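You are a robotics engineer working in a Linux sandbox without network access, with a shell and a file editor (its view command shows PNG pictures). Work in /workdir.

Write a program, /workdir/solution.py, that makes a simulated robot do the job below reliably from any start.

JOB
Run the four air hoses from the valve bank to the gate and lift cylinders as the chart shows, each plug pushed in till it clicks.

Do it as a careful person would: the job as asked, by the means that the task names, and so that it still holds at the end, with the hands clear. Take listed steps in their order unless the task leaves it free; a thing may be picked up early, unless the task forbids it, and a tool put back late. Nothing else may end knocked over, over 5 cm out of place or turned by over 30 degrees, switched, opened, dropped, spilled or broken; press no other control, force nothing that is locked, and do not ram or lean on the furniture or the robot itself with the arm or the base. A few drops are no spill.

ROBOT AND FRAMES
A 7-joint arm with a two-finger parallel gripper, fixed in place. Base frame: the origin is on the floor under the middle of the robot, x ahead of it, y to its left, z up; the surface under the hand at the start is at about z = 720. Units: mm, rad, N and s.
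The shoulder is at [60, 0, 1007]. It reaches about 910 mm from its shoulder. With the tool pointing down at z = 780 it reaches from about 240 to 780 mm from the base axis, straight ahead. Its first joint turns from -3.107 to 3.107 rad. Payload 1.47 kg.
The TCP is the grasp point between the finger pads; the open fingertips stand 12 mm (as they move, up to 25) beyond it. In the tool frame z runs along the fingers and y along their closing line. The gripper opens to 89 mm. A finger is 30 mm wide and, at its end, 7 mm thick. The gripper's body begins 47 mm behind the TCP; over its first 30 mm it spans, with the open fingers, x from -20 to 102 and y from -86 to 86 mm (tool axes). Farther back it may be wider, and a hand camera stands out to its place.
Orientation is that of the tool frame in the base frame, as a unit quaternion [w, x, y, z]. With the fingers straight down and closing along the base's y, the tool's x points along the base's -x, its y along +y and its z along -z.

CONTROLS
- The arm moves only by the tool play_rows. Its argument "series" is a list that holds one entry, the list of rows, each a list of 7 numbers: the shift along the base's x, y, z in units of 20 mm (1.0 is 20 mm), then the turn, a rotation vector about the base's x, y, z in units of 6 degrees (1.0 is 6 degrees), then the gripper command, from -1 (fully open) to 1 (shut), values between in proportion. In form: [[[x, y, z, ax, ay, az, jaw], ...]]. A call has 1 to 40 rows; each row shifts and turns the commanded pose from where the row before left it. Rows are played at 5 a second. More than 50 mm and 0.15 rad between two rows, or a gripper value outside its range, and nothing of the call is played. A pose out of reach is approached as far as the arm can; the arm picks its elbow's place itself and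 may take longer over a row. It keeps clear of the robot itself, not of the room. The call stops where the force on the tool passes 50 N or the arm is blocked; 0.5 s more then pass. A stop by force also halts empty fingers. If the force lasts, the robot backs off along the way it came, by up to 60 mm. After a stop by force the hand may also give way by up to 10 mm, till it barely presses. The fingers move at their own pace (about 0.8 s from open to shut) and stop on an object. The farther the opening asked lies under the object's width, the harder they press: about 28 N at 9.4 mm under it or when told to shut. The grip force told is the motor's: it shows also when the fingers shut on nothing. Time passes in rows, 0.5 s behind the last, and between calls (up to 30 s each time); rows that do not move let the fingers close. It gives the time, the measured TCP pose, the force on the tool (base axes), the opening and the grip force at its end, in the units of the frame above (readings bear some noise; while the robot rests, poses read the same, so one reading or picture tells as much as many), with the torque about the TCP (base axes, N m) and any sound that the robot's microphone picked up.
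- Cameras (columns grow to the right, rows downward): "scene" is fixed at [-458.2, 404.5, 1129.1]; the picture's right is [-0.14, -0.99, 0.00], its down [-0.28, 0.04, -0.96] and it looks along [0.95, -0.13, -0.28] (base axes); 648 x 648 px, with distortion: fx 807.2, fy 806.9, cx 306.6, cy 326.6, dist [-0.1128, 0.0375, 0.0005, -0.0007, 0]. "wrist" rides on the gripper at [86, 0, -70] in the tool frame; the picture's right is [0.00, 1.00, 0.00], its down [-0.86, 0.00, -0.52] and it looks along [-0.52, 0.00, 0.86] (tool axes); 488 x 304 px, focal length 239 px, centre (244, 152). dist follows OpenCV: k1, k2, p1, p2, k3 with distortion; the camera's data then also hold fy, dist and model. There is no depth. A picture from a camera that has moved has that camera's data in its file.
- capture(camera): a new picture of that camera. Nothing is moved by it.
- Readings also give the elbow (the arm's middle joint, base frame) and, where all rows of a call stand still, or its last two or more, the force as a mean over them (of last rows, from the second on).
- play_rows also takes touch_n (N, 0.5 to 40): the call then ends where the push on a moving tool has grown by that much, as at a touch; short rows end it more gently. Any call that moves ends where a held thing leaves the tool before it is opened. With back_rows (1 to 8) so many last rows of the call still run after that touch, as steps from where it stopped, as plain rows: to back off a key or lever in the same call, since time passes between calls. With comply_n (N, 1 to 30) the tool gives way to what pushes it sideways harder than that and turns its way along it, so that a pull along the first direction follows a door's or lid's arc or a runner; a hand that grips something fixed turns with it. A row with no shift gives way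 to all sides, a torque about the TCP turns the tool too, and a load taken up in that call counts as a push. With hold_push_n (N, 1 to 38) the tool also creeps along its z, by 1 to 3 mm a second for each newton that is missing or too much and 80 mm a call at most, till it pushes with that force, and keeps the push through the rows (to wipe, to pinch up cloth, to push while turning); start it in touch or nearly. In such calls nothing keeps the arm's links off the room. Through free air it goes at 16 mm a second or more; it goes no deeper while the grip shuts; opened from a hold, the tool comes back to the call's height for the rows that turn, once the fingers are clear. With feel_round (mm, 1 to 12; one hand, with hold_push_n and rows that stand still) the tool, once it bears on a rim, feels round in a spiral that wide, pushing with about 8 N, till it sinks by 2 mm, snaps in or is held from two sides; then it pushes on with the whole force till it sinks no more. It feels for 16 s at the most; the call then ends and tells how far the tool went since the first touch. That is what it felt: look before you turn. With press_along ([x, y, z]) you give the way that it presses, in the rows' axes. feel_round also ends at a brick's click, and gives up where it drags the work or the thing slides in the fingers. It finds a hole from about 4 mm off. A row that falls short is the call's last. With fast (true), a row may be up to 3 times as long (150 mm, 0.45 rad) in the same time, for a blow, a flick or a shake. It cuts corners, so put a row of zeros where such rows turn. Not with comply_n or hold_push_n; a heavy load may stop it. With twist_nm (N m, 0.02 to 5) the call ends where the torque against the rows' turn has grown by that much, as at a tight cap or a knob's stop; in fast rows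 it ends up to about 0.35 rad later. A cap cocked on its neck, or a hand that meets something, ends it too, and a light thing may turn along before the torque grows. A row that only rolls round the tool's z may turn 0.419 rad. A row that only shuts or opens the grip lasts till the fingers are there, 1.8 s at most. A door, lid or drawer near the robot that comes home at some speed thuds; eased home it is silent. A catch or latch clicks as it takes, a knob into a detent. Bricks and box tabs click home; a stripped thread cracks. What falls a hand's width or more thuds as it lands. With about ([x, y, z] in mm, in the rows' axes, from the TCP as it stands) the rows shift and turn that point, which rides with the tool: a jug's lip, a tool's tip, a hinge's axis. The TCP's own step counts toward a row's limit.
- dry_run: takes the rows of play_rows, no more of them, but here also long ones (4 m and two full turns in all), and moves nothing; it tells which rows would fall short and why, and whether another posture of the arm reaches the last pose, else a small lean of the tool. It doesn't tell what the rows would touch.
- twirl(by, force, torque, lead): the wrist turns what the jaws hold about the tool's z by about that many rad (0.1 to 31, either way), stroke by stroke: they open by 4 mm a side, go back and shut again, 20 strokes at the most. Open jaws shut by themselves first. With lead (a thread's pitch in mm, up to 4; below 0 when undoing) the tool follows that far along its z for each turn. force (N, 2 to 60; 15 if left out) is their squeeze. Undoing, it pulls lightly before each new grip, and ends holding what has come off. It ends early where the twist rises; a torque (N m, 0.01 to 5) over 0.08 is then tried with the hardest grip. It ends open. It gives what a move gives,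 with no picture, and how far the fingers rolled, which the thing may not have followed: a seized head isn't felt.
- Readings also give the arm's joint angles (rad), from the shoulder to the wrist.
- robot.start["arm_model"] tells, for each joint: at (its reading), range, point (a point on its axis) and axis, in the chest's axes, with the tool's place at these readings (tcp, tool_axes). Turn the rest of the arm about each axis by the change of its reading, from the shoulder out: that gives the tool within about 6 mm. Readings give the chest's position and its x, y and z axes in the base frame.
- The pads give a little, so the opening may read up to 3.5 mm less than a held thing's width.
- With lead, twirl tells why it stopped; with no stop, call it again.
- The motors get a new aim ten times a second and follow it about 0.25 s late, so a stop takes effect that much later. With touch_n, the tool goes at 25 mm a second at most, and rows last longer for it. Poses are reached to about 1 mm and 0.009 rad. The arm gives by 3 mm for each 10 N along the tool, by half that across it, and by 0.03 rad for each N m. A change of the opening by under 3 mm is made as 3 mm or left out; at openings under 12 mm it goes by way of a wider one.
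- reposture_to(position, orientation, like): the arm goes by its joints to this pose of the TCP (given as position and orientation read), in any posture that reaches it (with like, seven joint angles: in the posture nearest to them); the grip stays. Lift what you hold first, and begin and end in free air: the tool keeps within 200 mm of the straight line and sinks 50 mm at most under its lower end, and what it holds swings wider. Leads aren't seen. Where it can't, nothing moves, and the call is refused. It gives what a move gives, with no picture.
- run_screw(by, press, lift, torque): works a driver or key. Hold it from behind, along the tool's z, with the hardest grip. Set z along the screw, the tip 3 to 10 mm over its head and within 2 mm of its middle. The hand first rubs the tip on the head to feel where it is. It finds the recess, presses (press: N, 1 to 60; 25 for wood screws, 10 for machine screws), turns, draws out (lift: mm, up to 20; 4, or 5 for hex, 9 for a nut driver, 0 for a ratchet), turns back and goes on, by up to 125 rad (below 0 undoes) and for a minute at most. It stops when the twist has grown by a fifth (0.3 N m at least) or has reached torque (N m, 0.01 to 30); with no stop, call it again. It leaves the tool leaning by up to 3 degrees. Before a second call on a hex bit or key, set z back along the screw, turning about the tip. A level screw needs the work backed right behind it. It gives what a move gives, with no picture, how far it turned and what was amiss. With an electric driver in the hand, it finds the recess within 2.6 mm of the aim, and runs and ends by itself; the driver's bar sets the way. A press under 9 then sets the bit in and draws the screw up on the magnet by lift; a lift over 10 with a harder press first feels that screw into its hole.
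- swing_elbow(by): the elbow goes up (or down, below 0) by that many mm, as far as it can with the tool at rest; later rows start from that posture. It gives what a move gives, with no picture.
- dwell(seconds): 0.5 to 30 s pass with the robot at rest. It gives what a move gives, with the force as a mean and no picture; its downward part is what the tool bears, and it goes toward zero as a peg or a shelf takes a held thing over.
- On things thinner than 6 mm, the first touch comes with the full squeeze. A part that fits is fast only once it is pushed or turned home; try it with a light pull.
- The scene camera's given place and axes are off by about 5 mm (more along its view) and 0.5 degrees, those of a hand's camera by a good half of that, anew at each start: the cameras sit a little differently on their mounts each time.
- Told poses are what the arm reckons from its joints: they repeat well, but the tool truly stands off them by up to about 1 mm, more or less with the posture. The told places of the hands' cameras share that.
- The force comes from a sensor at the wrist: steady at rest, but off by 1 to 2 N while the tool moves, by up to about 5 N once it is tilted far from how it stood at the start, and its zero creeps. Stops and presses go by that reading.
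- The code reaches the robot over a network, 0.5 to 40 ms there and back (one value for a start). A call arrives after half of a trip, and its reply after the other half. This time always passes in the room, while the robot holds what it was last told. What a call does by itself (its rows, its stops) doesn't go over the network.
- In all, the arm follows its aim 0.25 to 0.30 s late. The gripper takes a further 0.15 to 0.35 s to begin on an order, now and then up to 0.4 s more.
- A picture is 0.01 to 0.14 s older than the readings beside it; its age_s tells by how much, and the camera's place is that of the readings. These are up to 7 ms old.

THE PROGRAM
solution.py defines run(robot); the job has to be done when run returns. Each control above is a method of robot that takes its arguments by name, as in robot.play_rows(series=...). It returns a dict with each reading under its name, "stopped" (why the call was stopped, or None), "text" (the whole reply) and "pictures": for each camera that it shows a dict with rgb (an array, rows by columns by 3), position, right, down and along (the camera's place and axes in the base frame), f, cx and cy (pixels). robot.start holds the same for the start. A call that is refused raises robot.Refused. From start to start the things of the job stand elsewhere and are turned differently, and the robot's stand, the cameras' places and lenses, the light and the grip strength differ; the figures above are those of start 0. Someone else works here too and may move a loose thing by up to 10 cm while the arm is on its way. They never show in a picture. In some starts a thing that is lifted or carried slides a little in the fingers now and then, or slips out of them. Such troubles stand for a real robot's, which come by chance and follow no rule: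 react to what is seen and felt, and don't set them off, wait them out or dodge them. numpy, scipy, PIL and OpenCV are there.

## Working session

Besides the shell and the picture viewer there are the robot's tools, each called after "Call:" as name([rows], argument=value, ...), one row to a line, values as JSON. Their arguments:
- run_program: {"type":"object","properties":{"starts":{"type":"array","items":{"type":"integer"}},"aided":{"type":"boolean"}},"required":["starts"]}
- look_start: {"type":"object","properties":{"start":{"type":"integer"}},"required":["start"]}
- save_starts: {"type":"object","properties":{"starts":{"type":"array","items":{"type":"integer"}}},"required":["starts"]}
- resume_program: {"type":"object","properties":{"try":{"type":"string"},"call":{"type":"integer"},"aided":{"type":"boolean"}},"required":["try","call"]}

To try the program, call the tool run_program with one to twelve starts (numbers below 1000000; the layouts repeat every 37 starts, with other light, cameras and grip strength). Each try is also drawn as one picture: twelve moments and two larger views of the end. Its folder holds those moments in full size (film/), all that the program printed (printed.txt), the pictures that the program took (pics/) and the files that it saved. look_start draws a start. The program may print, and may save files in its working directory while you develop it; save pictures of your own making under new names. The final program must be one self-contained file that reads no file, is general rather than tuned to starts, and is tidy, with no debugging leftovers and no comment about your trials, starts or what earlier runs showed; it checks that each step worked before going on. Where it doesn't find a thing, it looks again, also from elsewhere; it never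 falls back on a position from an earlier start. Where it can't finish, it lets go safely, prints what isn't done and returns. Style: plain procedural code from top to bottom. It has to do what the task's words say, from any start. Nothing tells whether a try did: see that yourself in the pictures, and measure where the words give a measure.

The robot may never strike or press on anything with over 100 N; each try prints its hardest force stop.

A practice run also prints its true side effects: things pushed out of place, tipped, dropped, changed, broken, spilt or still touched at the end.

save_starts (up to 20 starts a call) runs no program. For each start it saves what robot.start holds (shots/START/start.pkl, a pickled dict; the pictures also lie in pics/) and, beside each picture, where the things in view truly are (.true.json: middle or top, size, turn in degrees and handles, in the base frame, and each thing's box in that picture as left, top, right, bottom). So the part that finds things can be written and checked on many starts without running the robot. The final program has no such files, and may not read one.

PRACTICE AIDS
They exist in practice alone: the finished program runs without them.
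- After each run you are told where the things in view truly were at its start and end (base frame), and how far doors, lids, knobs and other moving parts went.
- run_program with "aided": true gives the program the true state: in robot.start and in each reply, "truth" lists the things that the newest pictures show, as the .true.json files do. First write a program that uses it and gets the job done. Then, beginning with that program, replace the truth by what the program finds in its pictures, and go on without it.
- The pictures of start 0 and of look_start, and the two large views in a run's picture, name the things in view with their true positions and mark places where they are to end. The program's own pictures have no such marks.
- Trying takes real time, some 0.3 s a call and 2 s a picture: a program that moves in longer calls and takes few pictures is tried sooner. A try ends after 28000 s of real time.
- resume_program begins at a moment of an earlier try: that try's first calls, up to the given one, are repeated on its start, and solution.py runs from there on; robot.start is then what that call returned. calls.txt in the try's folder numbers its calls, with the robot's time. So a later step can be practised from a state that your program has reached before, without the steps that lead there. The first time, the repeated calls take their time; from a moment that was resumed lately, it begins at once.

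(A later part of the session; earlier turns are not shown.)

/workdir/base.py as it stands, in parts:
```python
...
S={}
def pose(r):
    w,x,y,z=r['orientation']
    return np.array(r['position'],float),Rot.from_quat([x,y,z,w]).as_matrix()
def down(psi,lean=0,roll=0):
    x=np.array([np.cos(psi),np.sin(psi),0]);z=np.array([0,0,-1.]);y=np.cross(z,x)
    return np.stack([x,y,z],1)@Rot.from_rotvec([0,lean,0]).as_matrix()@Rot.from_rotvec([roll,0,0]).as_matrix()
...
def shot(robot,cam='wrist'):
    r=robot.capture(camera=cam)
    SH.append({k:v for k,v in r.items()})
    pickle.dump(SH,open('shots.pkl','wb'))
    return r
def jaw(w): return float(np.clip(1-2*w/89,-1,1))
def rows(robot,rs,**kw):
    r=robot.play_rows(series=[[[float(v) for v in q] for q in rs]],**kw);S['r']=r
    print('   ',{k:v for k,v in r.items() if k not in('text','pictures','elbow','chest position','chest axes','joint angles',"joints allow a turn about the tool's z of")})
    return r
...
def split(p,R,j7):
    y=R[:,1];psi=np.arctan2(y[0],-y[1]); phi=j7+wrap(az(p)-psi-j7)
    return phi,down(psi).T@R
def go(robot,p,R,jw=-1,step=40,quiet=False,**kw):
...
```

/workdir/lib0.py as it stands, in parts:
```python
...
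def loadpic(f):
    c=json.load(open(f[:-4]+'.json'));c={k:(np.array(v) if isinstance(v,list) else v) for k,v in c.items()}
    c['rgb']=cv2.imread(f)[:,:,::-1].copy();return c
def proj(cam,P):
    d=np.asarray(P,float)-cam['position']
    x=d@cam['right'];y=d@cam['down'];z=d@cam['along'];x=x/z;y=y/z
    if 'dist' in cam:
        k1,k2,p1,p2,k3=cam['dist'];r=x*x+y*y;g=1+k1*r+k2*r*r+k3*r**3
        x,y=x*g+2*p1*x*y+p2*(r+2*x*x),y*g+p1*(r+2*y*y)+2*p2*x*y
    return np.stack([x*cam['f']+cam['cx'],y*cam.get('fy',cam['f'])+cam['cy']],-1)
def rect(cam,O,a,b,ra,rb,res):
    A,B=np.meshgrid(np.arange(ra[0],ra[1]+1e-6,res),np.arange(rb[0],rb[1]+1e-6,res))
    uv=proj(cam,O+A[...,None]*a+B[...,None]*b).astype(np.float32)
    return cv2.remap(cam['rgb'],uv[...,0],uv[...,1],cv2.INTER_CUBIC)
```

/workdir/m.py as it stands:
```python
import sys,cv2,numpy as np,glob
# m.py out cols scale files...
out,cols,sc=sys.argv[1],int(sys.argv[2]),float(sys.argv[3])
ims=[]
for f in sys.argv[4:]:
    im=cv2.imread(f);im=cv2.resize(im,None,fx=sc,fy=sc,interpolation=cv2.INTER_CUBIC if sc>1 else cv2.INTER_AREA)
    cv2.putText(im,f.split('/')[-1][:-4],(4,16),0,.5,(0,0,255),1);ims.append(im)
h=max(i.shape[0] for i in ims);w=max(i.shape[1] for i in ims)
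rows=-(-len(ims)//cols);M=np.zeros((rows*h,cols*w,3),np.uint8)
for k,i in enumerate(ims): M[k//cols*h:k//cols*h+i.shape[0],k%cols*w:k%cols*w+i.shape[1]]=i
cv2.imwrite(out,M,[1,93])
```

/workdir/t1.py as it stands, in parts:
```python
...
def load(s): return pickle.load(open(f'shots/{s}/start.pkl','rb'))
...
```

View /workdir/v/a.jpg

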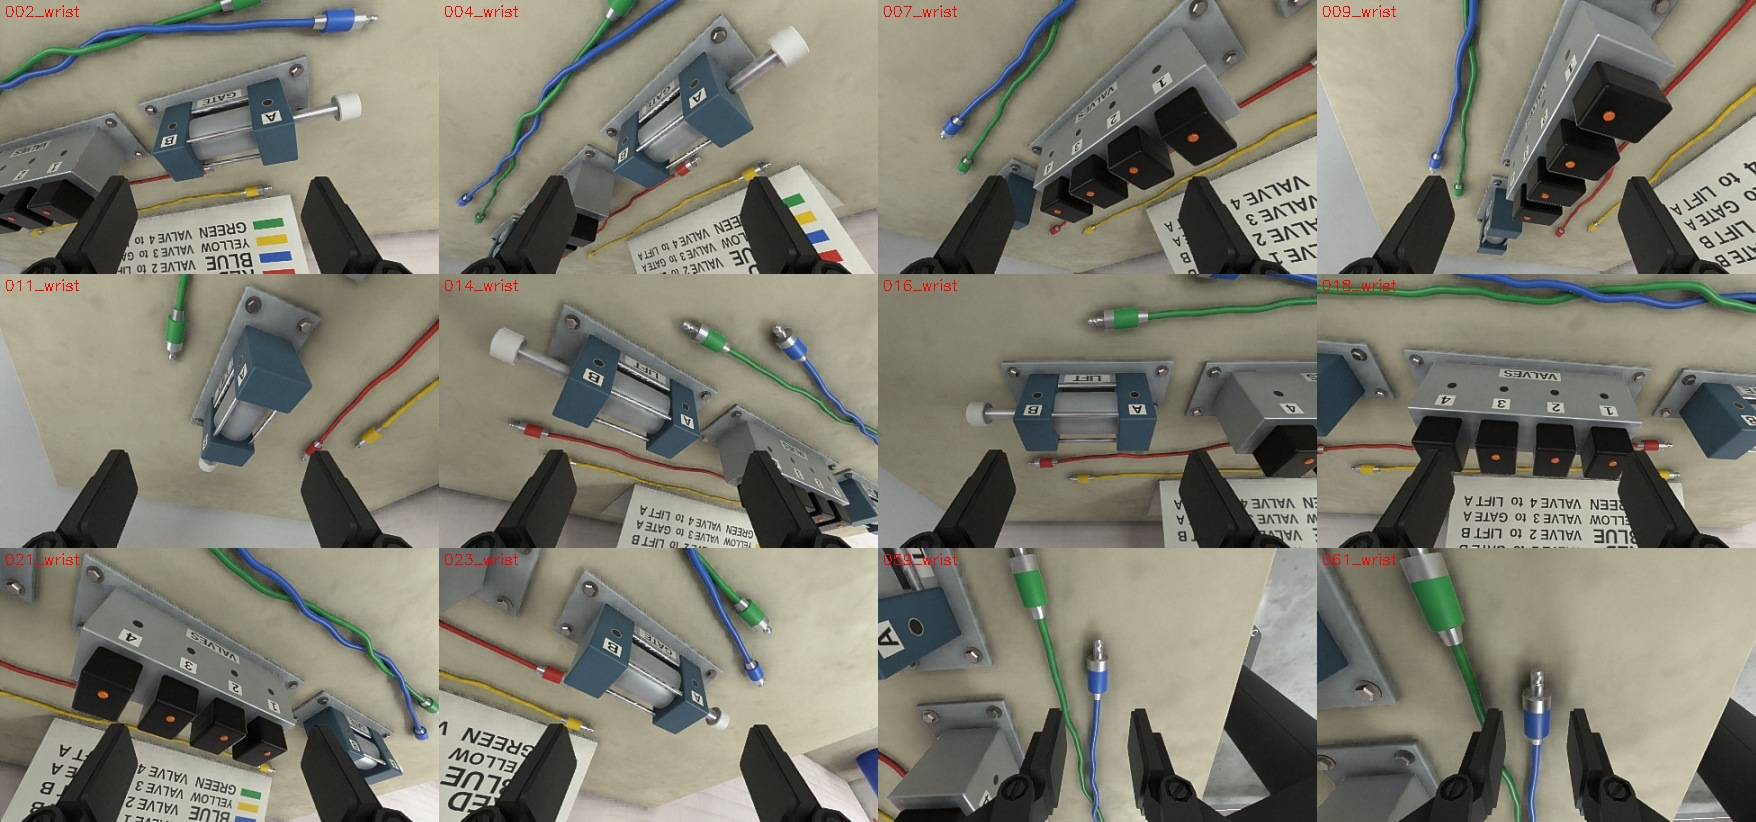

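```bash
cd /workdir; cat > t4.py <<'E'
from lib0 import *
import glob
from scipy.optimize import least_squares
from scipy import ndimage as ni
cams=[loadpic(f) for f in sorted(glob.glob('runs/006_start0/pics/*wrist.png'))[:11]]+[loadpic(f) for f in sorted(glob.glob('runs/004_start0/pics/*wrist.png'))[1:]]
C=np.array([498,238,720.]);n=np.array([.718,.696,0]);u=np.array([.696,-.718,0]);Z=np.array([0,0,1.])
M=np.stack([u,n,Z])
pts=[(x,-20,40,0) for x in(-66,-19,28,74)]+[(x,-24,40,0) for x in(-286,-195,203,293)]+[(x,0,101,1) for x in(-69,-23,23,69)]
X=np.array([C+M.T@p[:3] for p in pts])
def fix(c,h):
    B=np.stack([c['right'],c['down'],c['along']],1);B2=B@Rot.from_rotvec(h[3:]).as_matrix()
    return dict(c,position=c['position']+B@h[:3],right=B2[:,0],down=B2[:,1],along=B2[:,2])
h=np.zeros(6)
for it in range(3):
  obs=[]
  for ci,c0 in enumerate(cams):
    c=fix(c0,h)
    for k,p in enumerate(pts):
        a,b=(u,n) if p[3] else (u,Z); N=Z if p[3] else -n
        d=c['position']-X[k];cs=d@N/np.linalg.norm(d);uv=proj(c,X[k])
        if cs<.3 or np.linalg.norm(d)>330 or not(10<uv[0]<478 and 10<uv[1]<294) or (uv[1]>185 and (uv[0]<165 or uv[0]>325)): continue
        im=rect(c,X[k],a,b,(-10,10),(-10,10),.25).astype(float)
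        g=im[...,0]-im[...,2] if p[3] else -im.mean(2)
        gs=ni.gaussian_filter(g,6)-ni.gaussian_filter(g,14)*.7;w=gs[16:-16,16:-16]
        y,x=np.unravel_index(w.argmax(),w.shape);y+=16;x+=16
        yy,xx=np.mgrid[:81,:81];rr=np.hypot(yy-y,xx-x)/4
        lo=np.median(g[(rr>5.5)&(rr<7)]);hi=np.median(g[rr<1.5])
        if hi-lo<12: continue
        m=np.clip((g-lo)/(hi-lo)*2-.5,0,1)*(rr<6)
        P=X[k]+a*((m*xx).sum()/m.sum()/4-10)+b*((m*yy).sum()/m.sum()/4-10)
        obs.append((ci,k,proj(c,P),np.sqrt(m.sum()/np.pi)/2))
  def res(v):
    cs=[fix(c,v[:6]) for c in cams];X=v[6:].reshape(-1,3)
    return np.concatenate([proj(cs[ci],X[k])-uv for ci,k,uv,_ in obs])
  r=least_squares(res,np.r_[h,X.ravel()],loss='soft_l1',f_scale=.5,x_scale='jac');h=r.x[:6];X=r.x[6:].reshape(-1,3)
  print(len(obs),h[:3],np.degrees(h[3:]),np.median(abs(r.fun)))
print((X-C)@M.T);print(X[:8]);print([round(np.median([o[3] for o in obs if o[1]==k]),1) for k in range(12)])
e=r.fun.reshape(-1,2)
for ci in range(len(cams)): print(ci,np.array([e[i] for i,o in enumerate(obs) if o[0]==ci]).round(1).tolist())
E
python3 t4.py
```

```text
69 [0.04 0.22 2.6 ] [-0.3  -0.02 -0.29] 0.18302877669204065
73 [0.17 0.18 2.69] [-0.34 -0.09 -0.33] 0.16716548762184402
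74 [0.19 0.14 2.64] [-0.35 -0.09 -0.33] 0.17588446234570654
[[ -62.98  -22.09   42.25]
 [ -16.96  -21.3    42.21]
 [  29.    -20.65   42.4 ]
 [  74.94  -19.85   42.36]
 [-283.77  -25.91   42.49]
 [-193.94  -24.39   42.6 ]
 [ 205.47  -16.32   41.64]
 [ 295.85  -15.87   41.76]
 [ -63.36   -3.8   101.48]
 [ -17.33   -3.11  101.69]
 [  28.6    -2.42  101.76]
 [  74.67   -1.66  101.66]]
[[438.3  267.85 762.25]
 [470.9  235.35 762.21]
 [503.36 202.8  762.4 ]
 [535.91 170.38 762.36]
 [281.88 423.73 762.49]
 [345.5  360.28 762.6 ]
 [629.3   79.1  761.64]
 [692.53  14.52 761.76]]
[np.float64(7.7), np.float64(7.7), np.float64(7.6), np.float64(7.7), np.float64(6.8), np.float64(6.7), np.float64(6.3), np.float64(6.9), np.float64(6.3), np.float64(6.7), np.float64(6.6), np.float64(6.7)]
0 []
1 [[-0.0, 0.2], [-0.0, 0.1], [-0.0, 0.4], [-0.2, 0.5]]
2 [[0.1, -0.2], [0.2, -0.2]]
3 [[0.1, 0.3], [0.1, 0.2], [0.1, 0.3], [0.1, 0.1], [-0.4, 0.2], [-0.0, 0.2], [-0.0, 0.2], [0.1, 0.2]]
4 [[0.4, -0.1], [0.3, 0.1], [0.2, 0.2], [0.3, -0.2]]
5 [[-0.0, -4.6]]
6 [[-0.5, 0.6], [0.0, -0.0]]
7 [[0.0, 0.2], [0.2, 0.8], [0.0, 0.0]]
8 [[-0.1, -0.3], [-0.2, -0.4], [-0.2, -0.3], [-0.4, -0.5], [-0.0, 0.0], [-0.2, -0.3], [-0.3, -0.2]]
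9 [[0.1, 0.1], [0.1, 0.1], [0.0, 0.2], [0.0, 0.1], [0.1, -0.7], [0.2, 0.1], [0.2, 0.1], [-0.3, 0.2]]
10 [[0.3, -0.3], [0.3, -0.3]]
11 [[-0.4, 0.1], [-0.3, 0.0], [-0.1, -0.0]]
12 [[0.2, -0.2], [0.1, -0.2], [0.2, -0.2], [0.2, -0.2], [0.1, -0.2], [0.2, -0.2], [-0.0, -0.4]]
13 [[0.1, -0.1], [-0.1, 0.2], [0.1, 0.2]]
14 [[-0.0, 0.1], [0.0, 0.0], [-0.1, 0.0], [-0.6, 0.0], [-0.2, -0.0], [-0.3, -0.2]]
15 [[0.7, -0.2], [0.8, -0.0], [0.8, 0.1], [0.8, 0.1]]
16 []
17 []
18 [[-0.7, -0.1], [-0.5, 0.1], [-0.5, 0.1], [-0.4, 0.4]]
19 [[-0.2, -0.3], [-0.1, -0.2], [0.1, -0.3], [0.1, -0.1]]
20 [[-0.1, 0.1]]
21 [[1.2, 2.3]]
```

```bash
cd /workdir; cat >> base.py <<'E'
def brief(r): return {k:v for k,v in r.items() if k not in('text','pictures','elbow','chest position','chest axes','joint angles',"joints allow a turn about the tool's z of",'orientation','truth')}
E
cat base.py > solution.py; cat >> solution.py <<'E'
def run(robot):
    S['r']=robot.start if 'position' in robot.start else robot.dwell(seconds=.5)
    n=np.array([.7068,.7074,0]);u=np.array([.7074,-.7068,0]);a=np.arctan2(n[1],n[0])
    R=down(-0.87)
    G=np.array([527,48,728.])-np.array([.64,-.77,0])*8
    go(robot,G+Z*18.5,R,jaw(30))
    rows(robot,[[0,0,0,0,0,0,1]]*4);shot(robot)
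    go(robot,G+Z*80,R,1);shot(robot)
    P=np.array([692.53,14.52,762]);R=down(a)
    go(robot,P-n*70+Z*60,R,1);shot(robot)
    go(robot,P-n*45+Z*18.5,R,1);shot(robot);shot(robot,'scene')
    for k in range(22):
        r=S['r']=robot.play_rows(series=[[[*map(float,n*(1.5/20)),0,0,0,1]]+[[0,0,0,0,0,0,1]]*2])
        p,_=pose(r);F=np.array(r['mean force'])
        print(k,np.array([(p-P)@n,(p-P)@u,p[2]]),np.array([F@n,F@u,F[2]]),r['moment'],r['width'],r['stopped'],[(q,r[q]) for q in r if 'sound' in q or 'hear' in q])
        if F@n<-30:break
    print(r['text'])
    shot(robot);shot(robot,'scene')
E
```

```text
(no output)
```

Call:
resume_program(try="runs/006_start0", call=50)

```text
start 0: the program ran to its end; ended at 106 s after 34 calls; force stops 0; side effects: air blue hose b is still touched; picture: runs/007_start0/film.png
truly, at the start (base frame, mm): red air hose middle [640.0, 273.0, 724.0]; red hose plug middle [438.0, 433.0, 728.0], turned -165.0 degrees; red hose plug middle [843.0, 113.0, 728.0], turned -154.0 degrees; blue air hose middle [360.0, 244.0, 727.0]; blue hose plug middle [209.0, 450.0, 728.0], turned 11.0 degrees; blue hose plug middle [527.0, 48.0, 728.0], turned -141.0 degrees; yellow air hose middle [647.0, 361.0, 724.0]; yellow hose plug middle [453.0, 531.0, 728.0], turned -148.0 degrees; yellow hose plug middle [841.0, 191.0, 728.0], turned 156.0 degrees; green air hose middle [409.0, 198.0, 725.0]; green hose plug middle [225.0, 377.0, 728.0], turned 47.0 degrees; green hose plug middle [602.0, 27.0, 728.0], turned -131.0 degrees
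truly, at the end (base frame, mm): red air hose middle [640.0, 273.0, 724.0]; red hose plug middle [438.0, 433.0, 728.0], turned -165.0 degrees; blue air hose middle [475.0, 58.0, 734.0]; blue hose plug middle [316.0, 247.0, 728.0], turned 25.0 degrees; blue hose plug middle [685.0, 6.0, 762.0], turned -44.0 degrees; yellow air hose middle [647.0, 361.0, 724.0]; yellow hose plug middle [453.0, 531.0, 728.0], turned -148.0 degrees; yellow hose plug middle [841.0, 191.0, 728.0], turned 156.0 degrees; green air hose middle [524.0, 12.0, 725.0]; green hose plug middle [336.0, 181.0, 728.0], turned -142.0 degrees; green hose plug middle [755.0, -89.0, 728.0], turned 79.0 degrees
822.] err [ 0.6 -0.1 -1. ] [0.1 0.1 0. ] None [ 0.4  0.6 -0.5  1.7  0.4  0.9 -1.1] [-0.5, 0.3, -0.3] 15.6 78.9
go [661. -17. 780.] err [-0.   0.1  1.1] [ 0.   0.  -0.3] None [ 0.4  0.7 -0.5  1.6  0.4  0.9 -1.1] [-0.2, 0.1, -0.1] 15.6 79.9
0 [-43.31  -0.59 780.5 ] [-0.08 -0.12 -0.29] [0.02, -0.03, -0.02] 15.6 None []
1 [-41.9   -0.31 780.7 ] [-0.15 -0.15 -0.19] [0.02, -0.03, -0.02] 15.6 None []
2 [-40.55  -0.38 780.6 ] [-0.08 -0.3  -0.16] [0.0, -0.03, -0.01] 15.6 None []
3 [-38.22  -0.31 780.8 ] [-0.01 -0.22 -0.1 ] [-0.01, 0.0, -0.02] 15.6 None []
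4 [-37.02  -0.09 780.9 ] [-0.09 -0.29 -0.26] [0.0, -0.05, -0.02] 15.6 None []
5 [-35.6   -0.09 780.7 ] [-0.11 -0.37 -0.25] [-0.01, -0.05, -0.01] 15.6 None []
6 [-33.76  -0.09 780.4 ] [-0.16 -0.16 -0.36] [0.04, -0.02, -0.02] 15.6 None []
7 [-32.63   0.05 780.4 ] [-0.11 -0.23 -0.26] [0.04, -0.03, -0.02] 15.6 None []
8 [-31.36  -0.23 780.9 ] [-1.53  0.18 -0.72] [-0.02, -0.03, -0.03] 15.6 None []
9 [-31.01   0.12 779.9 ] [-3.32  1.14 -1.92] [-0.08, 0.03, -0.05] 15.6 None []
10 [-29.88   0.26 779.6 ] [-3.63  1.22 -1.92] [-0.09, 0.01, -0.06] 15.6 None []
11 [-28.6    0.55 779.8 ] [-5.54 -0.44 -0.77] [-0.05, 0.05, -0.01] 15.6 None []
12 [-28.04   0.55 779.9 ] [-6.96 -0.65 -0.13] [-0.05, 0.05, -0.01] 15.6 None []
13 [-25.35   0.41 779.7 ] [-4.88  0.37 -0.88] [-0.06, 0.02, -0.04] 15.6 None []
14 [-25.21   0.55 779.7 ] [-6.43 -1.08  0.26] [-0.03, 0.06, 0.01] 15.6 None []
15 [-24.57   0.34 779.9 ] [-8.34 -1.3   0.71] [-0.06, 0.04, -0.01] 15.6 None []
16 [-24.5    0.41 779.9 ] [-9.98 -2.25  1.45] [-0.05, 0.07, 0.03] 15.6 None []
17 [-24.01   0.48 780.  ] [-12.32  -3.61   2.3 ] [-0.03, 0.11, 0.07] 15.6 None []
18 [-23.3    0.48 779.7 ] [-14.12  -4.3    3.01] [-0.03, 0.12, 0.07] 15.6 None []
19 [-23.02   0.48 779.8 ] [-15.95  -4.86   3.68] [-0.03, 0.14, 0.11] 15.6 None []
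20 [-22.59   0.62 780.1 ] [-18.13  -6.12   4.59] [-0.03, 0.17, 0.14] 15.6 None []
21 [-18.84   0.55 779.8 ] [-14.43  -4.64   2.87] [-0.04, 0.1, 0.14] 15.6 None [('heard', 'snap')]
time: 105.7
position: [679.6, 0.8, 779.8]
orientation: [-0.001, 0.925, 0.381, -0.008]
wrist_force: [-14.0, -6.9, 3.0]
mean force: [-13.48, -6.93, 2.87]
moment: [-0.04, 0.1, 0.14]
width: 15.6
grip_force: 28.4
joint angles: [0.365, 0.801, -0.473, 1.518, 0.41, 0.939, -1.016]
elbow: [294.8, 64.2, 1176.9]
joints allow a turn about the tool's z of: [4.363, -2.618]
chest position: [-0.4, -0.2, 1007.0]
chest axes: [[1.0, 0.0, 0.0004], [0.0, 1.0, 0.0002], [-0.0004, -0.0002, 1.0]]
heard: snap
```

```bash
cd /workdir; head -8 runs/007_start0/printed.txt | cut -c1-250; ls runs/007_start0/pics; python3 m.py v/a.jpg 3 1.2 $(ls runs/007_start0/pics/*wrist.png | tail -5);  python3 m.py v/b.jpg 2 1.2 $(ls runs/007_start0/pics/*scene.png | tail -2)
```

```text
go [522.  54. 746.] err [-0.8 -0.1 -0.8] [0.  0.  0.2] None [ 0.9  0.5 -0.8  2.2  0.7  0.6  0.5] [0.0, 0.1, 0.1] 30.0 73.1
    {'stopped': None, 'time': 74.8, 'position': [521.0, 54.1, 745.8], 'orientation': [0.0, 0.907, -0.42, 0.0], 'wrist_force': [0.0, 0.0, 0.3], 'mean force': [-0.12, 0.02, 0.26], 'moment': [0.0, 0.01, 0.01], 'width': 15.9, 'grip_force': 28.2}
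go [522.  54. 808.] err [-0.4 -0.2  0.2] [0.  0.  0.2] None [ 1.   0.4 -0.9  2.2  0.5  0.7  0.6] [-0.1, 0.4, -0.4] 15.9 75.9
go [643. -35. 822.] err [ 0.6 -0.1 -1. ] [0.1 0.1 0. ] None [ 0.4  0.6 -0.5  1.7  0.4  0.9 -1.1] [-0.5, 0.3, -0.3] 15.6 78.9
go [661. -17. 780.] err [-0.   0.1  1.1] [ 0.   0.  -0.3] None [ 0.4  0.7 -0.5  1.6  0.4  0.9 -1.1] [-0.2, 0.1, -0.1] 15.6 79.9
0 [-43.31  -0.59 780.5 ] [-0.08 -0.12 -0.29] [0.02, -0.03, -0.02] 15.6 None []
1 [-41.9   -0.31 780.7 ] [-0.15 -0.15 -0.19] [0.02, -0.03, -0.02] 15.6 None []
2 [-40.55  -0.38 780.6 ] [-0.08 -0.3  -0.16] [0.0, -0.03, -0.01] 15.6 None []
065_wrist.json
065_wrist.png
067_wrist.json
067_wrist.png
070_wrist.json
070_wrist.png
072_wrist.json
072_wrist.png
073_scene.json
073_scene.png
100_wrist.json
100_wrist.png
101_scene.json
101_scene.png
```

View /workdir/v/a.jpg

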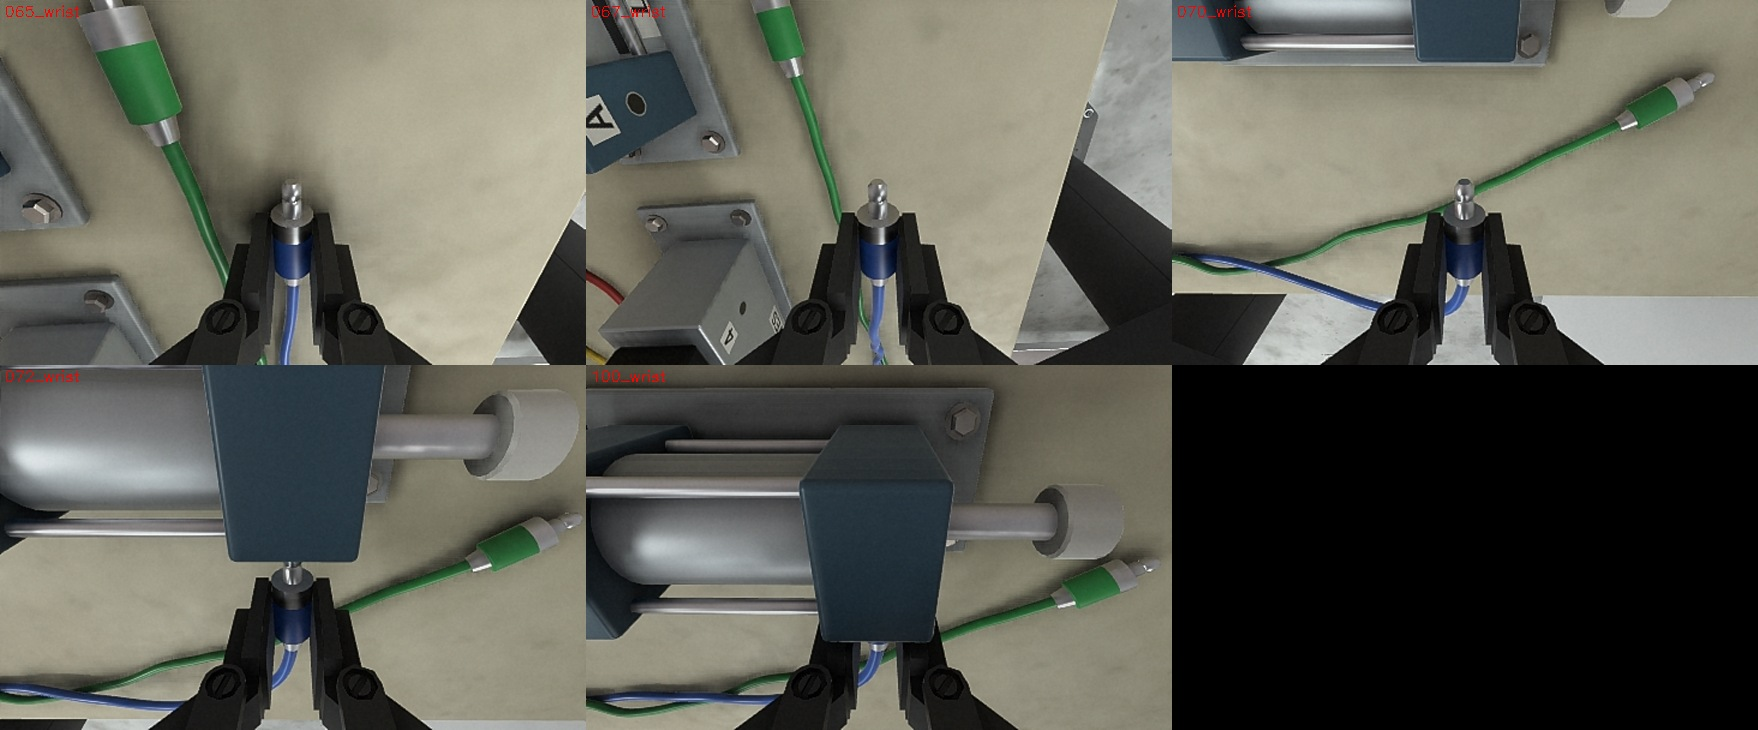

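View /workdir/v/b.jpg

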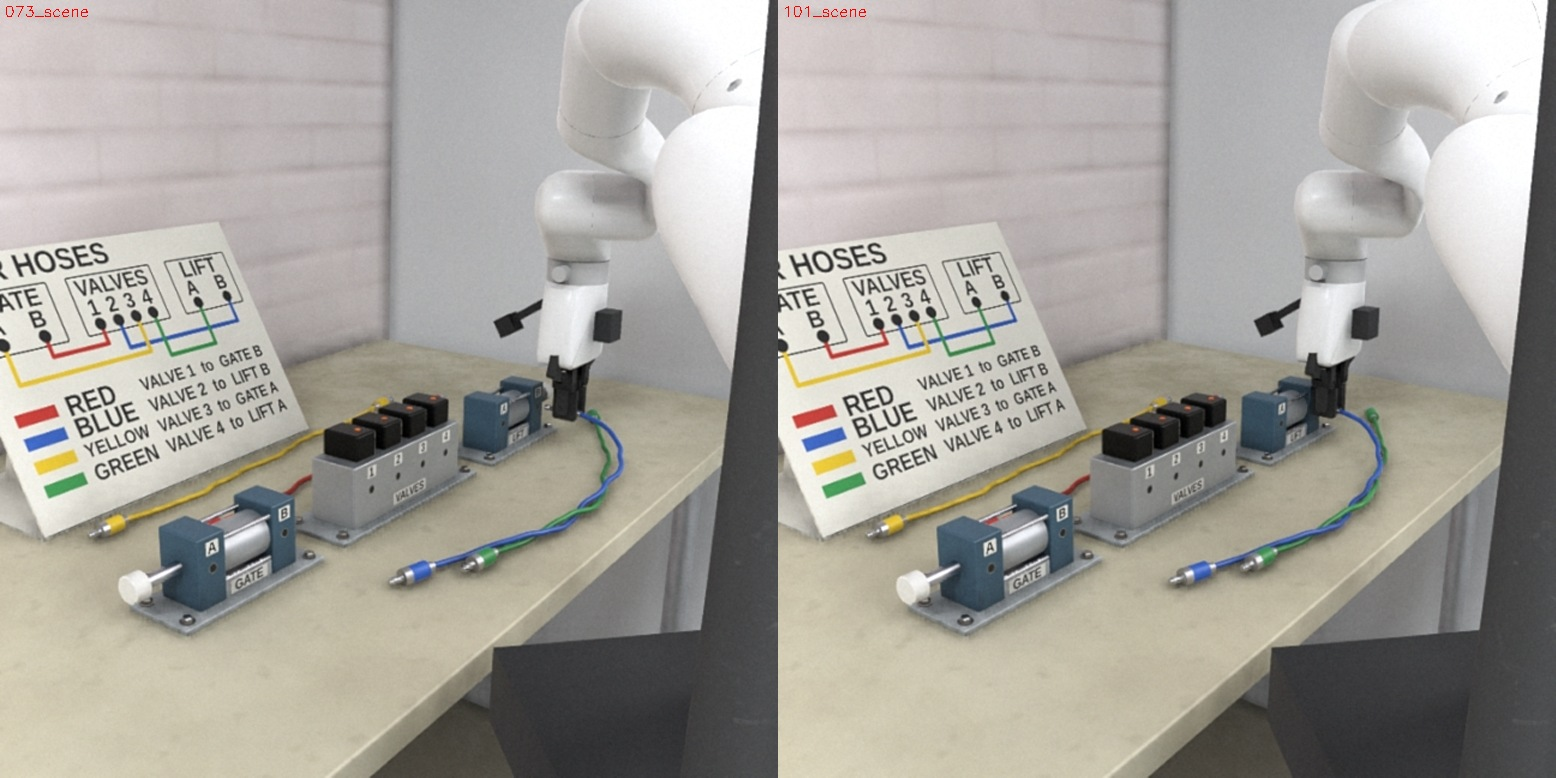

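```bash
cd /workdir; mkdir -p src; cat > src/a_head.py <<'E'
"""Runs the four air hoses from the valve bank to the gate and lift cylinders.

The program finds the row of fixtures, calibrates the hand camera on it, and then, plug
by plug, looks, picks, pushes the plug in till it clicks and tries it with a light pull.

Row frame: the origin lies on the bench under the middle of the valve bank's front face;
u runs along the row towards the lift cylinder, n into the ports and z up. Units: mm, rad, N.
"""
import itertools

import cv2
import numpy as np
from scipy import ndimage
from scipy.optimize import least_squares
from scipy.spatial import cKDTree
from scipy.spatial.transform import Rotation

# The chart: each hose with its valve port and its cylinder port.
CHART = {
    "red": ("valve 1", "gate B"),
    "blue": ("valve 2", "lift B"),
    "yellow": ("valve 3", "gate A"),
    "green": ("valve 4", "lift A"),
}

# The fixtures, in the row frame.
BENCH_Z = 720.0
PORT_Z = 42.0
PORT_U = {
    "gate A": -290.0, "gate B": -200.0,
    "valve 1": -69.0, "valve 2": -23.0, "valve 3": 23.0, "valve 4": 69.0,
    "lift A": 200.0, "lift B": 290.0,
}
BUTTONS = np.array([[u, 18.3, 101.5] for u in (-69.0, -23.0, 23.0, 69.0)])

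# The robot.
SHOULDER = np.array([60.0, 0.0, 1007.0])
CAMERA_IN_TOOL = np.array([86.0, 0.0, -70.0])
FULL_OPENING = 89.0
UP = np.array([0.0, 0.0, 1.0])

# What the program has learned in this run.
state = {}


class Trouble(Exception):
    """A step did not work."""


# ---------------------------------------------------------------- frames and cameras

def wrap(angle):
    return (angle + np.pi) % (2 * np.pi) - np.pi


def unit(vector):
    return vector / np.linalg.norm(vector, axis=-1, keepdims=True)


def heading(vector):
    return np.arctan2(vector[1], vector[0])


def level(angle):
    return np.array([np.cos(angle), np.sin(angle), 0.0])


def turn_matrix(rotation_vector):
    return Rotation.from_rotvec(rotation_vector).as_matrix()


def turn_vector(matrix):
    return Rotation.from_matrix(matrix).as_rotvec()


def tool_axes(yaw, lean=0.0, roll=0.0):
    """Fingers down and the camera towards yaw; lean lifts the camera, roll lifts a finger."""
    x = level(yaw)
    upright = np.column_stack([x, np.cross(-UP, x), -UP])
    return upright @ turn_matrix([0.0, lean, 0.0]) @ turn_matrix([roll, 0.0, 0.0])


def row_to_base(points, row=None):
    x, y, inward = state["row"] if row is None else row
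    axes = np.array([level(inward - np.pi / 2), level(inward), UP])
    return np.asarray(points, float) @ axes + [x, y, BENCH_Z]


def base_to_row(points):
    x, y, inward = state["row"]
    axes = np.array([level(inward - np.pi / 2), level(inward), UP])
    return (np.asarray(points, float) - [x, y, BENCH_Z]) @ axes.T


def remounted(camera, mount):
    """The camera's data, corrected by a shift and a turn in its own axes."""
    axes = np.column_stack([camera["right"], camera["down"], camera["along"]])
    right, down, along = (axes @ turn_matrix(mount[3:])).T
    return dict(camera, position=camera["position"] + axes @ mount[:3], right=right, down=down, along=along)


def project(camera, points):
    offset = np.asarray(points, float) - camera["position"]
    depth = np.maximum(offset @ camera["along"], 1e-3)
    x = offset @ camera["right"] / depth
    y = offset @ camera["down"] / depth
    return np.stack([x * camera["f"] + camera["cx"], y * camera["f"] + camera["cy"]], -1)


def pixel_rays(camera, pixels):
    pixels = np.asarray(pixels, float).reshape(-1, 2)
    if "dist" in camera:
        lens = np.array([[camera["f"], 0, camera["cx"]], [0, camera["fy"], camera["cy"]], [0, 0, 1.0]])
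        flat = cv2.undistortPoints(pixels[:, None], lens, np.asarray(camera["dist"], float))[:, 0]
    else:
        flat = (pixels - [camera["cx"], camera["cy"]]) / camera["f"]
    return unit(flat[:, :1] * camera["right"] + flat[:, 1:] * camera["down"] + camera["along"])


def pixels_at_height(camera, pixels, z):
    rays = pixel_rays(camera, pixels)
    reach = (z - camera["position"][2]) / np.minimum(rays[:, 2], -1e-3)
    return camera["position"] + rays * reach[:, None]


def sample(image, pixels):
    """The image's values at pixel places of any shape; zero outside the picture."""
    places = [pixels[..., 1], pixels[..., 0]]
    return ndimage.map_coordinates(image, places, order=1, output=float)


def in_clear_view(pixels, margin=6):
    """Whether hand-camera pixels lie in the picture and beside the open fingers."""
    column, row = pixels[..., 0], pixels[..., 1]
    inside = (column > margin) & (column < 487 - margin) & (row > margin) & (row < 303 - margin)
    aside = np.abs(column - 244)
    finger = (row > 187 - margin) & (aside > 82 - margin + np.maximum(row - 240, 0) * 0.6)
    finger &= aside < 128 + margin + (row - 187) * 0.95
    return inside & ~finger


E
cat > src/c_fixtures.py <<'E'
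# ---------------------------------------------------------------- finding the fixtures

def orange_spots(rgb):
    """Pixel places of small orange spots on a dark ground: the buttons of the valves."""
    image = cv2.GaussianBlur(rgb.astype(np.float32), (0, 0), 0.7)
    red, green, blue = cv2.split(image)
    glow = red - blue
    peaks = (glow == ndimage.maximum_filter(glow, 7)) & (glow > 14) & (red > 1.12 * green) & (green > blue)
    ground = np.percentile(red, 70)
    circle = np.column_stack([np.cos(np.arange(12) * np.pi / 6), np.sin(np.arange(12) * np.pi / 6)])
    spots = []
    for row, column in np.argwhere(peaks):
        for radius in (3.5, 5.5, 8.0):
            ring = np.array([column, row]) + radius * circle
            if sample(glow, ring).max() < 0.55 * glow[row, column] and np.median(sample(red, ring)) < 0.5 * ground:
                spots.append((column, row))
                break
    return np.array(spots, float).reshape(-1, 2)


def row_from_buttons(camera):
    """The row's place (x, y, inward heading) from four buttons in line, or None."""
    spots = orange_spots(camera["rgb"])
    if len(spots) < 4:
        return None
    points = pixels_at_height(camera, spots, BENCH_Z + BUTTONS[0, 2])
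    tree = cKDTree(points)
    span = BUTTONS[-1, 0] - BUTTONS[0, 0]
    best, found = 9.0, None
    for first, last in itertools.combinations(points, 2):
        stretch = abs(np.linalg.norm(last - first) - span)
        gaps, _ = tree.query([first + (last - first) / 3, last - (last - first) / 3])
        error = gaps.max() + 0.3 * stretch
        middle = (first + last) / 2
        if error < best and np.hypot(*middle[:2]) < 1000:
            inward = unit(np.cross(UP, last - first))
            inward *= np.sign(inward @ middle)
            origin = middle - inward * BUTTONS[0, 1]
            best, found = error, np.array([origin[0], origin[1], heading(inward)])
    return found


E
cat > t5.py <<'E'
import pickle
exec(open('src/a_head.py').read());exec(open('src/c_fixtures.py').read())
np.set_printoptions(precision=0,suppress=True)
for s in range(37):
    d=pickle.load(open(f'shots/{s}/start.pkl','rb'))
    o=[row_from_buttons(d['pictures'][c]) for c in('scene','wrist')]
    g=[x for x in o if x is not None]
    if g: state['row']=g[-1]
    print(s,*[None if x is None else x*[1,1,57.3] for x in o],base_to_row(SHOULDER)[:2] if g else '')
E
python3 t5.py
```

```text
0 [491. 229.  46.] [484. 220.  44.] [-139. -457.]
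1 [559. 141.  45.] None [-253. -453.]
2 [519. 175.  45.] [517. 189.  44.] [-185. -458.]
3 [560. 157.  45.] [557. 149.  44.] [-240. -460.]
4 [533. 263.  44.] [524. 253.  45.] [-152. -506.]
5 None None 
6 [ 392. -235.    0.] [ 399. -237.    0.] [-239. -338.]
7 [521. 187.  45.] None [-195. -457.]
8 [522. 172.  46.] [522. 186.  45.] [-198. -458.]
9 [485. 216.  44.] [487. 220.  45.] [-149. -457.]
10 [290. 440.  90.] [287. 446.  89.] [-221. -450.]
11 [ 434. -176.   -0.] [ 448. -192.   -0.] [-191. -388.]
12 None [485. 218.  45.] [-147. -455.]
13 [239. 503.  90.] None [-177. -504.]
14 [557. 134.  44.] None [-247. -452.]
15 [564. 221.  45.] [555. 215.  45.] [-199. -502.]
16 [549. 249.  45.] [529. 253.  45.] [-154. -510.]
17 [ 469. -212.    1.] [ 448. -192.   -0.] [-192. -388.]
18 [ 394. -137.    1.] [ 399. -140.   -0.] [-140. -339.]
19 [131. 455.  90.] None [ -72. -455.]
20 [558. 147.  46.] [560. 147.  45.] [-252. -456.]
21 [473. 290.  46.] [491. 291.  45.] [ -97. -512.]
22 [589. 193.  44.] [592. 184.  45.] [-248. -505.]
23 [296. 457.  90.] None [-240. -455.]
24 [558. 216.  45.] None [-200. -504.]
25 [ 396. -338.    0.] [ 396. -341.    0.] [-341. -336.]
26 [555. 152.  45.] [554. 150.  44.] [-239. -458.]
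27 [520. 187.  46.] [521. 182.  46.] [-204. -452.]
28 [234. 457.  90.] None [-174. -457.]
29 [239. 511.  89.] [233. 503.  89.] [-167. -505.]
30 [516. 218.  46.] [491. 218.  46.] [-159. -457.]
31 [472. 223.  44.] [483. 222.  45.] [-140. -456.]
32 [ 401. -140.   -0.] None [-139. -341.]
33 [531. 186.  45.] [524. 184.  45.] [-195. -459.]
34 [ 460. -356.   -0.] [ 443. -342.    0.] [-343. -382.]
35 [189. 459.  90.] [191. 452.  90.] [-128. -453.]
36 [ 445. -295.    0.] [ 448. -286.    0.] [-287. -387.]
```

```bash
cd /workdir; cat > src/b_motion.py <<'E'
# ---------------------------------------------------------------- moving the arm

def note_reading(reply):
    w, x, y, z = reply["orientation"]
    state["position"] = np.array(reply["position"], float)
    state["axes"] = Rotation.from_quat([x, y, z, w]).as_matrix()
    state["reading"] = reply
    return reply


def jaw_command(opening):
    return float(np.clip(1 - 2 * opening / FULL_OPENING, -1, 1))


def make_row(shift=(0, 0, 0), turn=(0, 0, 0)):
    return [*(float(v) / 20 for v in shift), *(float(np.degrees(v)) / 6 for v in turn), state["jaw"]]


def play(robot, rows, **options):
    """Plays any number of rows, up to the first call that is stopped."""
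    for first in range(0, len(rows), 40):
        reply = note_reading(robot.play_rows(series=[rows[first:first + 40]], **options))
        if reply["stopped"]:
            break
    return reply


def set_opening(robot, opening):
    state["jaw"] = jaw_command(opening)
    return play(robot, [make_row()] * 3)


def bearing(position):
    return heading(position - SHOULDER)


def reach_margin(position, axes):
    """About how far the wrist stays inside the ring that the arm can bring it to."""
    behind = position - 247.0 * axes[:, 2] - SHOULDER
    along = behind @ axes[:, 2]
    across = np.linalg.norm(behind - along * axes[:, 2])
    distance = np.hypot(along, across - 76.0)
    return min(638.0 - distance, distance - 135.0)


def yaw_and_tilt(axes):
    """Splits the tool's axes into a yaw with the fingers down and a tilt about a level axis."""
    hinge = np.cross(-UP, axes[:, 2])
    angle = np.arctan2(np.linalg.norm(hinge), -axes[2, 2])
    tilt = hinge / max(np.linalg.norm(hinge), 1e-9) * angle
    return heading((turn_matrix(-tilt) @ axes)[:, 0]), tilt


def rows_through(poses, step):
    """Rows from the present pose through the given ones; the wrist never turns across its stop."""
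    position, axes = state["position"], state["axes"]
    yaw, tilt = yaw_and_tilt(axes)
    wrist = state["reading"]["joint angles"][6]
    yaw = bearing(position) - wrist - wrap(bearing(position) - yaw - wrist)
    rows = []
    for goal, goal_axes in poses:
        goal_yaw, goal_tilt = yaw_and_tilt(goal_axes)
        goal_yaw = bearing(goal) - wrap(bearing(goal) - goal_yaw)
        if abs(wrap(goal_yaw - yaw)) < 0.2:
            goal_yaw = yaw + wrap(goal_yaw - yaw)
        turning = np.hypot(goal_yaw - yaw, 1.2 * np.linalg.norm(goal_tilt - tilt))
        count = int(max(1, np.ceil(np.linalg.norm(goal - position) / step), np.ceil(turning / 0.13)))
        start = position
        berth = min(np.hypot(*(start - SHOULDER)[:2]), np.hypot(*(goal - SHOULDER)[:2]), 260.0)
        for share in np.arange(1, count + 1) / count:
            point = start + share * (goal - start)
            point = point + level(bearing(point)) * max(0.0, berth - np.hypot(*(point - SHOULDER)[:2]))
            now = turn_matrix(tilt + share * (goal_tilt - tilt)) @ tool_axes(yaw + share * (goal_yaw - yaw))
            rows.append(make_row(point - position, turn_vector(now @ axes.T)))
            position, axes = point, now
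        yaw, tilt = goal_yaw, goal_tilt
    return rows


def move_through(robot, poses, step=36.0, **options):
    """Moves through the poses; raises Trouble if the tool does not get to the last."""
    goal, goal_axes = poses[-1]
    reply = play(robot, rows_through(poses, step), **options)
    missing = np.linalg.norm(state["position"] - goal)
    askew = np.linalg.norm(turn_vector(state["axes"] @ goal_axes.T))
    if missing > 6 or askew > 0.06:
        raise Trouble(f"the hand fell {missing:.0f} mm short ({reply['stopped'] or 'out of reach'})")
    return reply


def move_to(robot, position, axes=None, **options):
    return move_through(robot, [(position, state["axes"] if axes is None else axes)], **options)


def settle_at(robot, position, axes, tolerance=0.45):
    """Moves to a pose and takes out what is left of the servo's error."""
    for _ in range(4):
        move_to(robot, position, axes)
        if np.linalg.norm(state["position"] - position) < tolerance:
            break


def travel_to(robot, position, axes, height=150.0):
    """Goes to a pose by way of a height above the fixtures."""
    floor = BENCH_Z + height
    poses = [(position, axes)]
    if position[2] < floor:
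        poses.insert(0, (np.array([*position[:2], floor]), axes))
    if state["position"][2] < floor - 2:
        poses.insert(0, (np.array([*state["position"][:2], floor]), state["axes"]))
    return move_through(robot, poses)


def straighten_arm(robot):
    """Puts the elbow back in the upright plane through the hand, if it has wandered."""
    joints = list(state["reading"]["joint angles"])
    if abs(joints[2]) < 0.45:
        return
    like = [bearing(state["position"]), joints[1], 0.0, joints[3], 0.0, joints[5], joints[6]]
    like[6] += wrap(like[0] - yaw_and_tilt(state["axes"])[0] - like[6])
    try:
        note_reading(robot.reposture_to(position=state["reading"]["position"],
                                        orientation=state["reading"]["orientation"],
                                        like=[float(v) for v in like]))
    except robot.Refused:
        pass


def take_picture(robot):
    raw = robot.capture(camera="wrist")["pictures"]["wrist"]
    return remounted(raw, state["mount"])


def viewing_pose(target, distance, axes, slant=0.5):
    """The tool pose that has the target at that distance from the camera, slant off the fingers."""
    sight = np.array([-np.sin(slant), 0.0, np.cos(slant)])
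    return target - axes @ (CAMERA_IN_TOOL + distance * sight), axes


def within_reach(position, axes, margin=15.0):
    """The pose, moved level towards or away from the shoulder till the arm can take it."""
    outward = level(bearing(position))
    for shift in sorted(range(-300, 201, 10), key=abs):
        moved = position + outward * shift
        wrist = moved - 247.0 * axes[:, 2] - SHOULDER
        if reach_margin(moved, axes) > margin and wrist @ outward > 200:
            return moved, axes
    raise Trouble("a place is out of reach")


E
cat >> src/c_fixtures.py <<'E'
def find_row(robot):
    """Finds the valve bank roughly: in the first pictures, else by looking round."""
    found = [row_from_buttons(camera) for camera in robot.start["pictures"].values()]
    found = [row for row in found if row is not None]
    first = bearing(state["position"])
    guesses = [row_to_base(BUTTONS.mean(0), row) for row in found]
    for radius in (480.0, 600.0):
        for swing in (0.0, -0.6, 0.6, -1.2, 1.2):
            angle = np.clip(first + swing, -1.1, 1.6)
            guesses.append(SHOULDER + radius * level(angle) + UP * (BENCH_Z + BUTTONS[0, 2] - SHOULDER[2]))
    for guess in guesses:
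        travel_to(robot, *within_reach(*viewing_pose(guess, 300.0, tool_axes(bearing(guess), 0.3), 0.35)))
        straighten_arm(robot)
        camera = take_picture(robot)
        row = row_from_buttons(camera)
        if row is not None:
            state["row"] = row
            return camera
    raise Trouble("the valve bank was not found")


def find_disc(camera, centre, normal, kind, search):
    """Pixel place of a port (dark) or button (orange) near where it is expected, or None."""
    sight = camera["position"] - centre
    if unit(sight) @ normal < 0.33 or np.linalg.norm(sight) > 380 or not in_clear_view(project(camera, centre), 10):
        return None
    first = level(state["row"][2] - np.pi / 2)
    second = np.cross(normal, first)
    b, a = np.mgrid[-16:16.1:0.25, -16:16.1:0.25]
    pixels = project(camera, centre + a[..., None] * first + b[..., None] * second)
    rgb = camera["rgb"].astype(float)
    if kind == "button":
        patch = sample(rgb[..., 0] - rgb[..., 2], pixels)
    else:
        patch = -60 * np.log(sample(rgb[..., 1] + rgb[..., 2], pixels) + 30)
    blob = ndimage.gaussian_filter(patch, 7) - ndimage.gaussian_filter(patch, 14)
    peak = np.unravel_index(np.where(np.hypot(a, b) < search, blob, -np.inf).argmax(), blob.shape)
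    spot = np.array([a[peak], b[peak]])
    for _ in range(3):
        radius = np.hypot(a - spot[0], b - spot[1])
        ground, core = np.median(patch[(radius > 5.5) & (radius < 7)]), np.median(patch[radius < 1.5])
        if core - ground < 8:
            return None
        weight = np.clip(2 * (patch - ground) / (core - ground) - 0.5, 0, 1) * (radius < 5.5)
        spot = np.array([np.average(a, weights=weight), np.average(b, weights=weight)])
    if not 4.5 < np.sqrt(weight.sum() / np.pi) / 2 < 9.5:
        return None
    return project(camera, centre + spot[0] * first + spot[1] * second)


def landmarks(row, shifts):
    """Ports, then buttons, in the base frame; shifts moves each cylinder along u and n."""
    ports = np.array([[u, 0.0, PORT_Z] for u in PORT_U.values()])
    ports[:2, :2] += shifts[:2]
    ports[-2:, :2] += shifts[2:]
    return row_to_base(np.vstack([ports, BUTTONS]), row)


def fit_fixtures(cameras):
    """Fits the row's place and the camera's mount to the ports and buttons in the pictures."""
    values = np.concatenate([state["row"], np.zeros(10)])
    spread = np.array([3.0] * 4 + [2.5] * 3 + [0.006] * 3)
    for search, trusted in ((9.0, "button"), (7.0, "both"), (4.0, "both")):
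        points = landmarks(values[:3], values[3:7])
        seen = []
        for index, camera in enumerate(cameras):
            for k, point in enumerate(points):
                kind, normal = ("port", -level(values[2])) if k < len(PORT_U) else ("button", UP)
                if trusted in (kind, "both"):
                    pixel = find_disc(remounted(camera, values[7:]), point, normal, kind, search)
                    if pixel is not None:
                        seen.append((index, k, pixel))
        if len(seen) < 4:
            return False

        def misfit(trial):
            places = landmarks(trial[:3], trial[3:7])
            fixed = [remounted(camera, trial[7:]) for camera in cameras]
            errors = [project(fixed[index], places[k]) - pixel for index, k, pixel in seen]
            return np.concatenate([np.ravel(errors) / 0.6, trial[3:] / spread])

        fit = least_squares(misfit, values, loss="soft_l1", x_scale=np.concatenate([[2, 2, 0.01], spread]))
        values = fit.x
        state["row"] = values[:3]
    good = np.hypot(*fit.fun[:2 * len(seen)].reshape(-1, 2).T) < 2.5
    confirmed = {k for (_, k, _), ok in zip(seen, good) if ok}
    print("fit", len(seen), good.sum(), sorted(confirmed), np.round(values[:10], 1), np.degrees(values[10:]).round(2), np.sqrt(np.mean(fit.fun[:2 * len(seen)] ** 2)) * .6)  # DEBUG
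    state["mount"] = values[7:]
    state["ports"] = dict(zip(PORT_U, landmarks(values[:3], values[3:7])))
    return all(confirmed & group for group in ({0, 1}, {2, 3, 4, 5}, {6, 7}))


def look_at_ports(robot, u, aside=0.0):
    """A picture of the front face at u, from the robot's side."""
    target = row_to_base([u, 0.0, PORT_Z])
    facing = state["row"][2] + np.pi + aside
    wrist = np.clip(wrap(bearing(target) - facing), -2.55, 2.55)
    travel_to(robot, *viewing_pose(target, 205.0, tool_axes(bearing(target) - wrist, -0.25), 0.47), height=130.0)
    return take_picture(robot)


def survey_fixtures(robot):
    """Finds the ports to about a millimetre, and how the hand camera sits on its mount."""
    cameras = [find_row(robot)]
    buttons = row_to_base(BUTTONS.mean(0))
    for wrist in (-1.3, 0.6):
        travel_to(robot, *viewing_pose(buttons, 185.0, tool_axes(bearing(buttons) - wrist)))
        cameras.append(take_picture(robot))
        closer = row_from_buttons(cameras[-1])
        state["row"] = state["row"] if closer is None else closer
    for aside in (0.0, 0.45, -0.45):
        cameras += [look_at_ports(robot, u, aside) for u in (245.0, 0.0, -245.0)]
        if fit_fixtures(cameras):
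            return
        state["mount"] = np.zeros(6)
    raise Trouble("the ports were not found")


E
cat > src/z_test1.py <<'E'
import pickle,time
def run(robot):
    state.clear();state.update(jaw=-1.0,mount=np.zeros(6));note_reading(robot.start)
    survey_fixtures(robot)
    out=[]
    for n,lean,us in((0,.15,(-270,0,270)),(130,.45,(270,0,-270))):
        for u in us:
            R=tool_axes(state['row'][2],lean)
            p=row_to_base([u,n,400])-R@CAMERA_IN_TOOL
            q,R=within_reach(p,R)
            travel_to(robot,q,R);out.append(take_picture(robot))
            print(np.round(q-p),np.round(state['reading']['joint angles'],1))
    pickle.dump((out,{k:v for k,v in state.items() if k!='reading'}),open('survey.pkl','wb'))
E
cat src/a_head.py src/b_motion.py src/c_fixtures.py src/z_test1.py > solution.py
```

```text
(no output)
```

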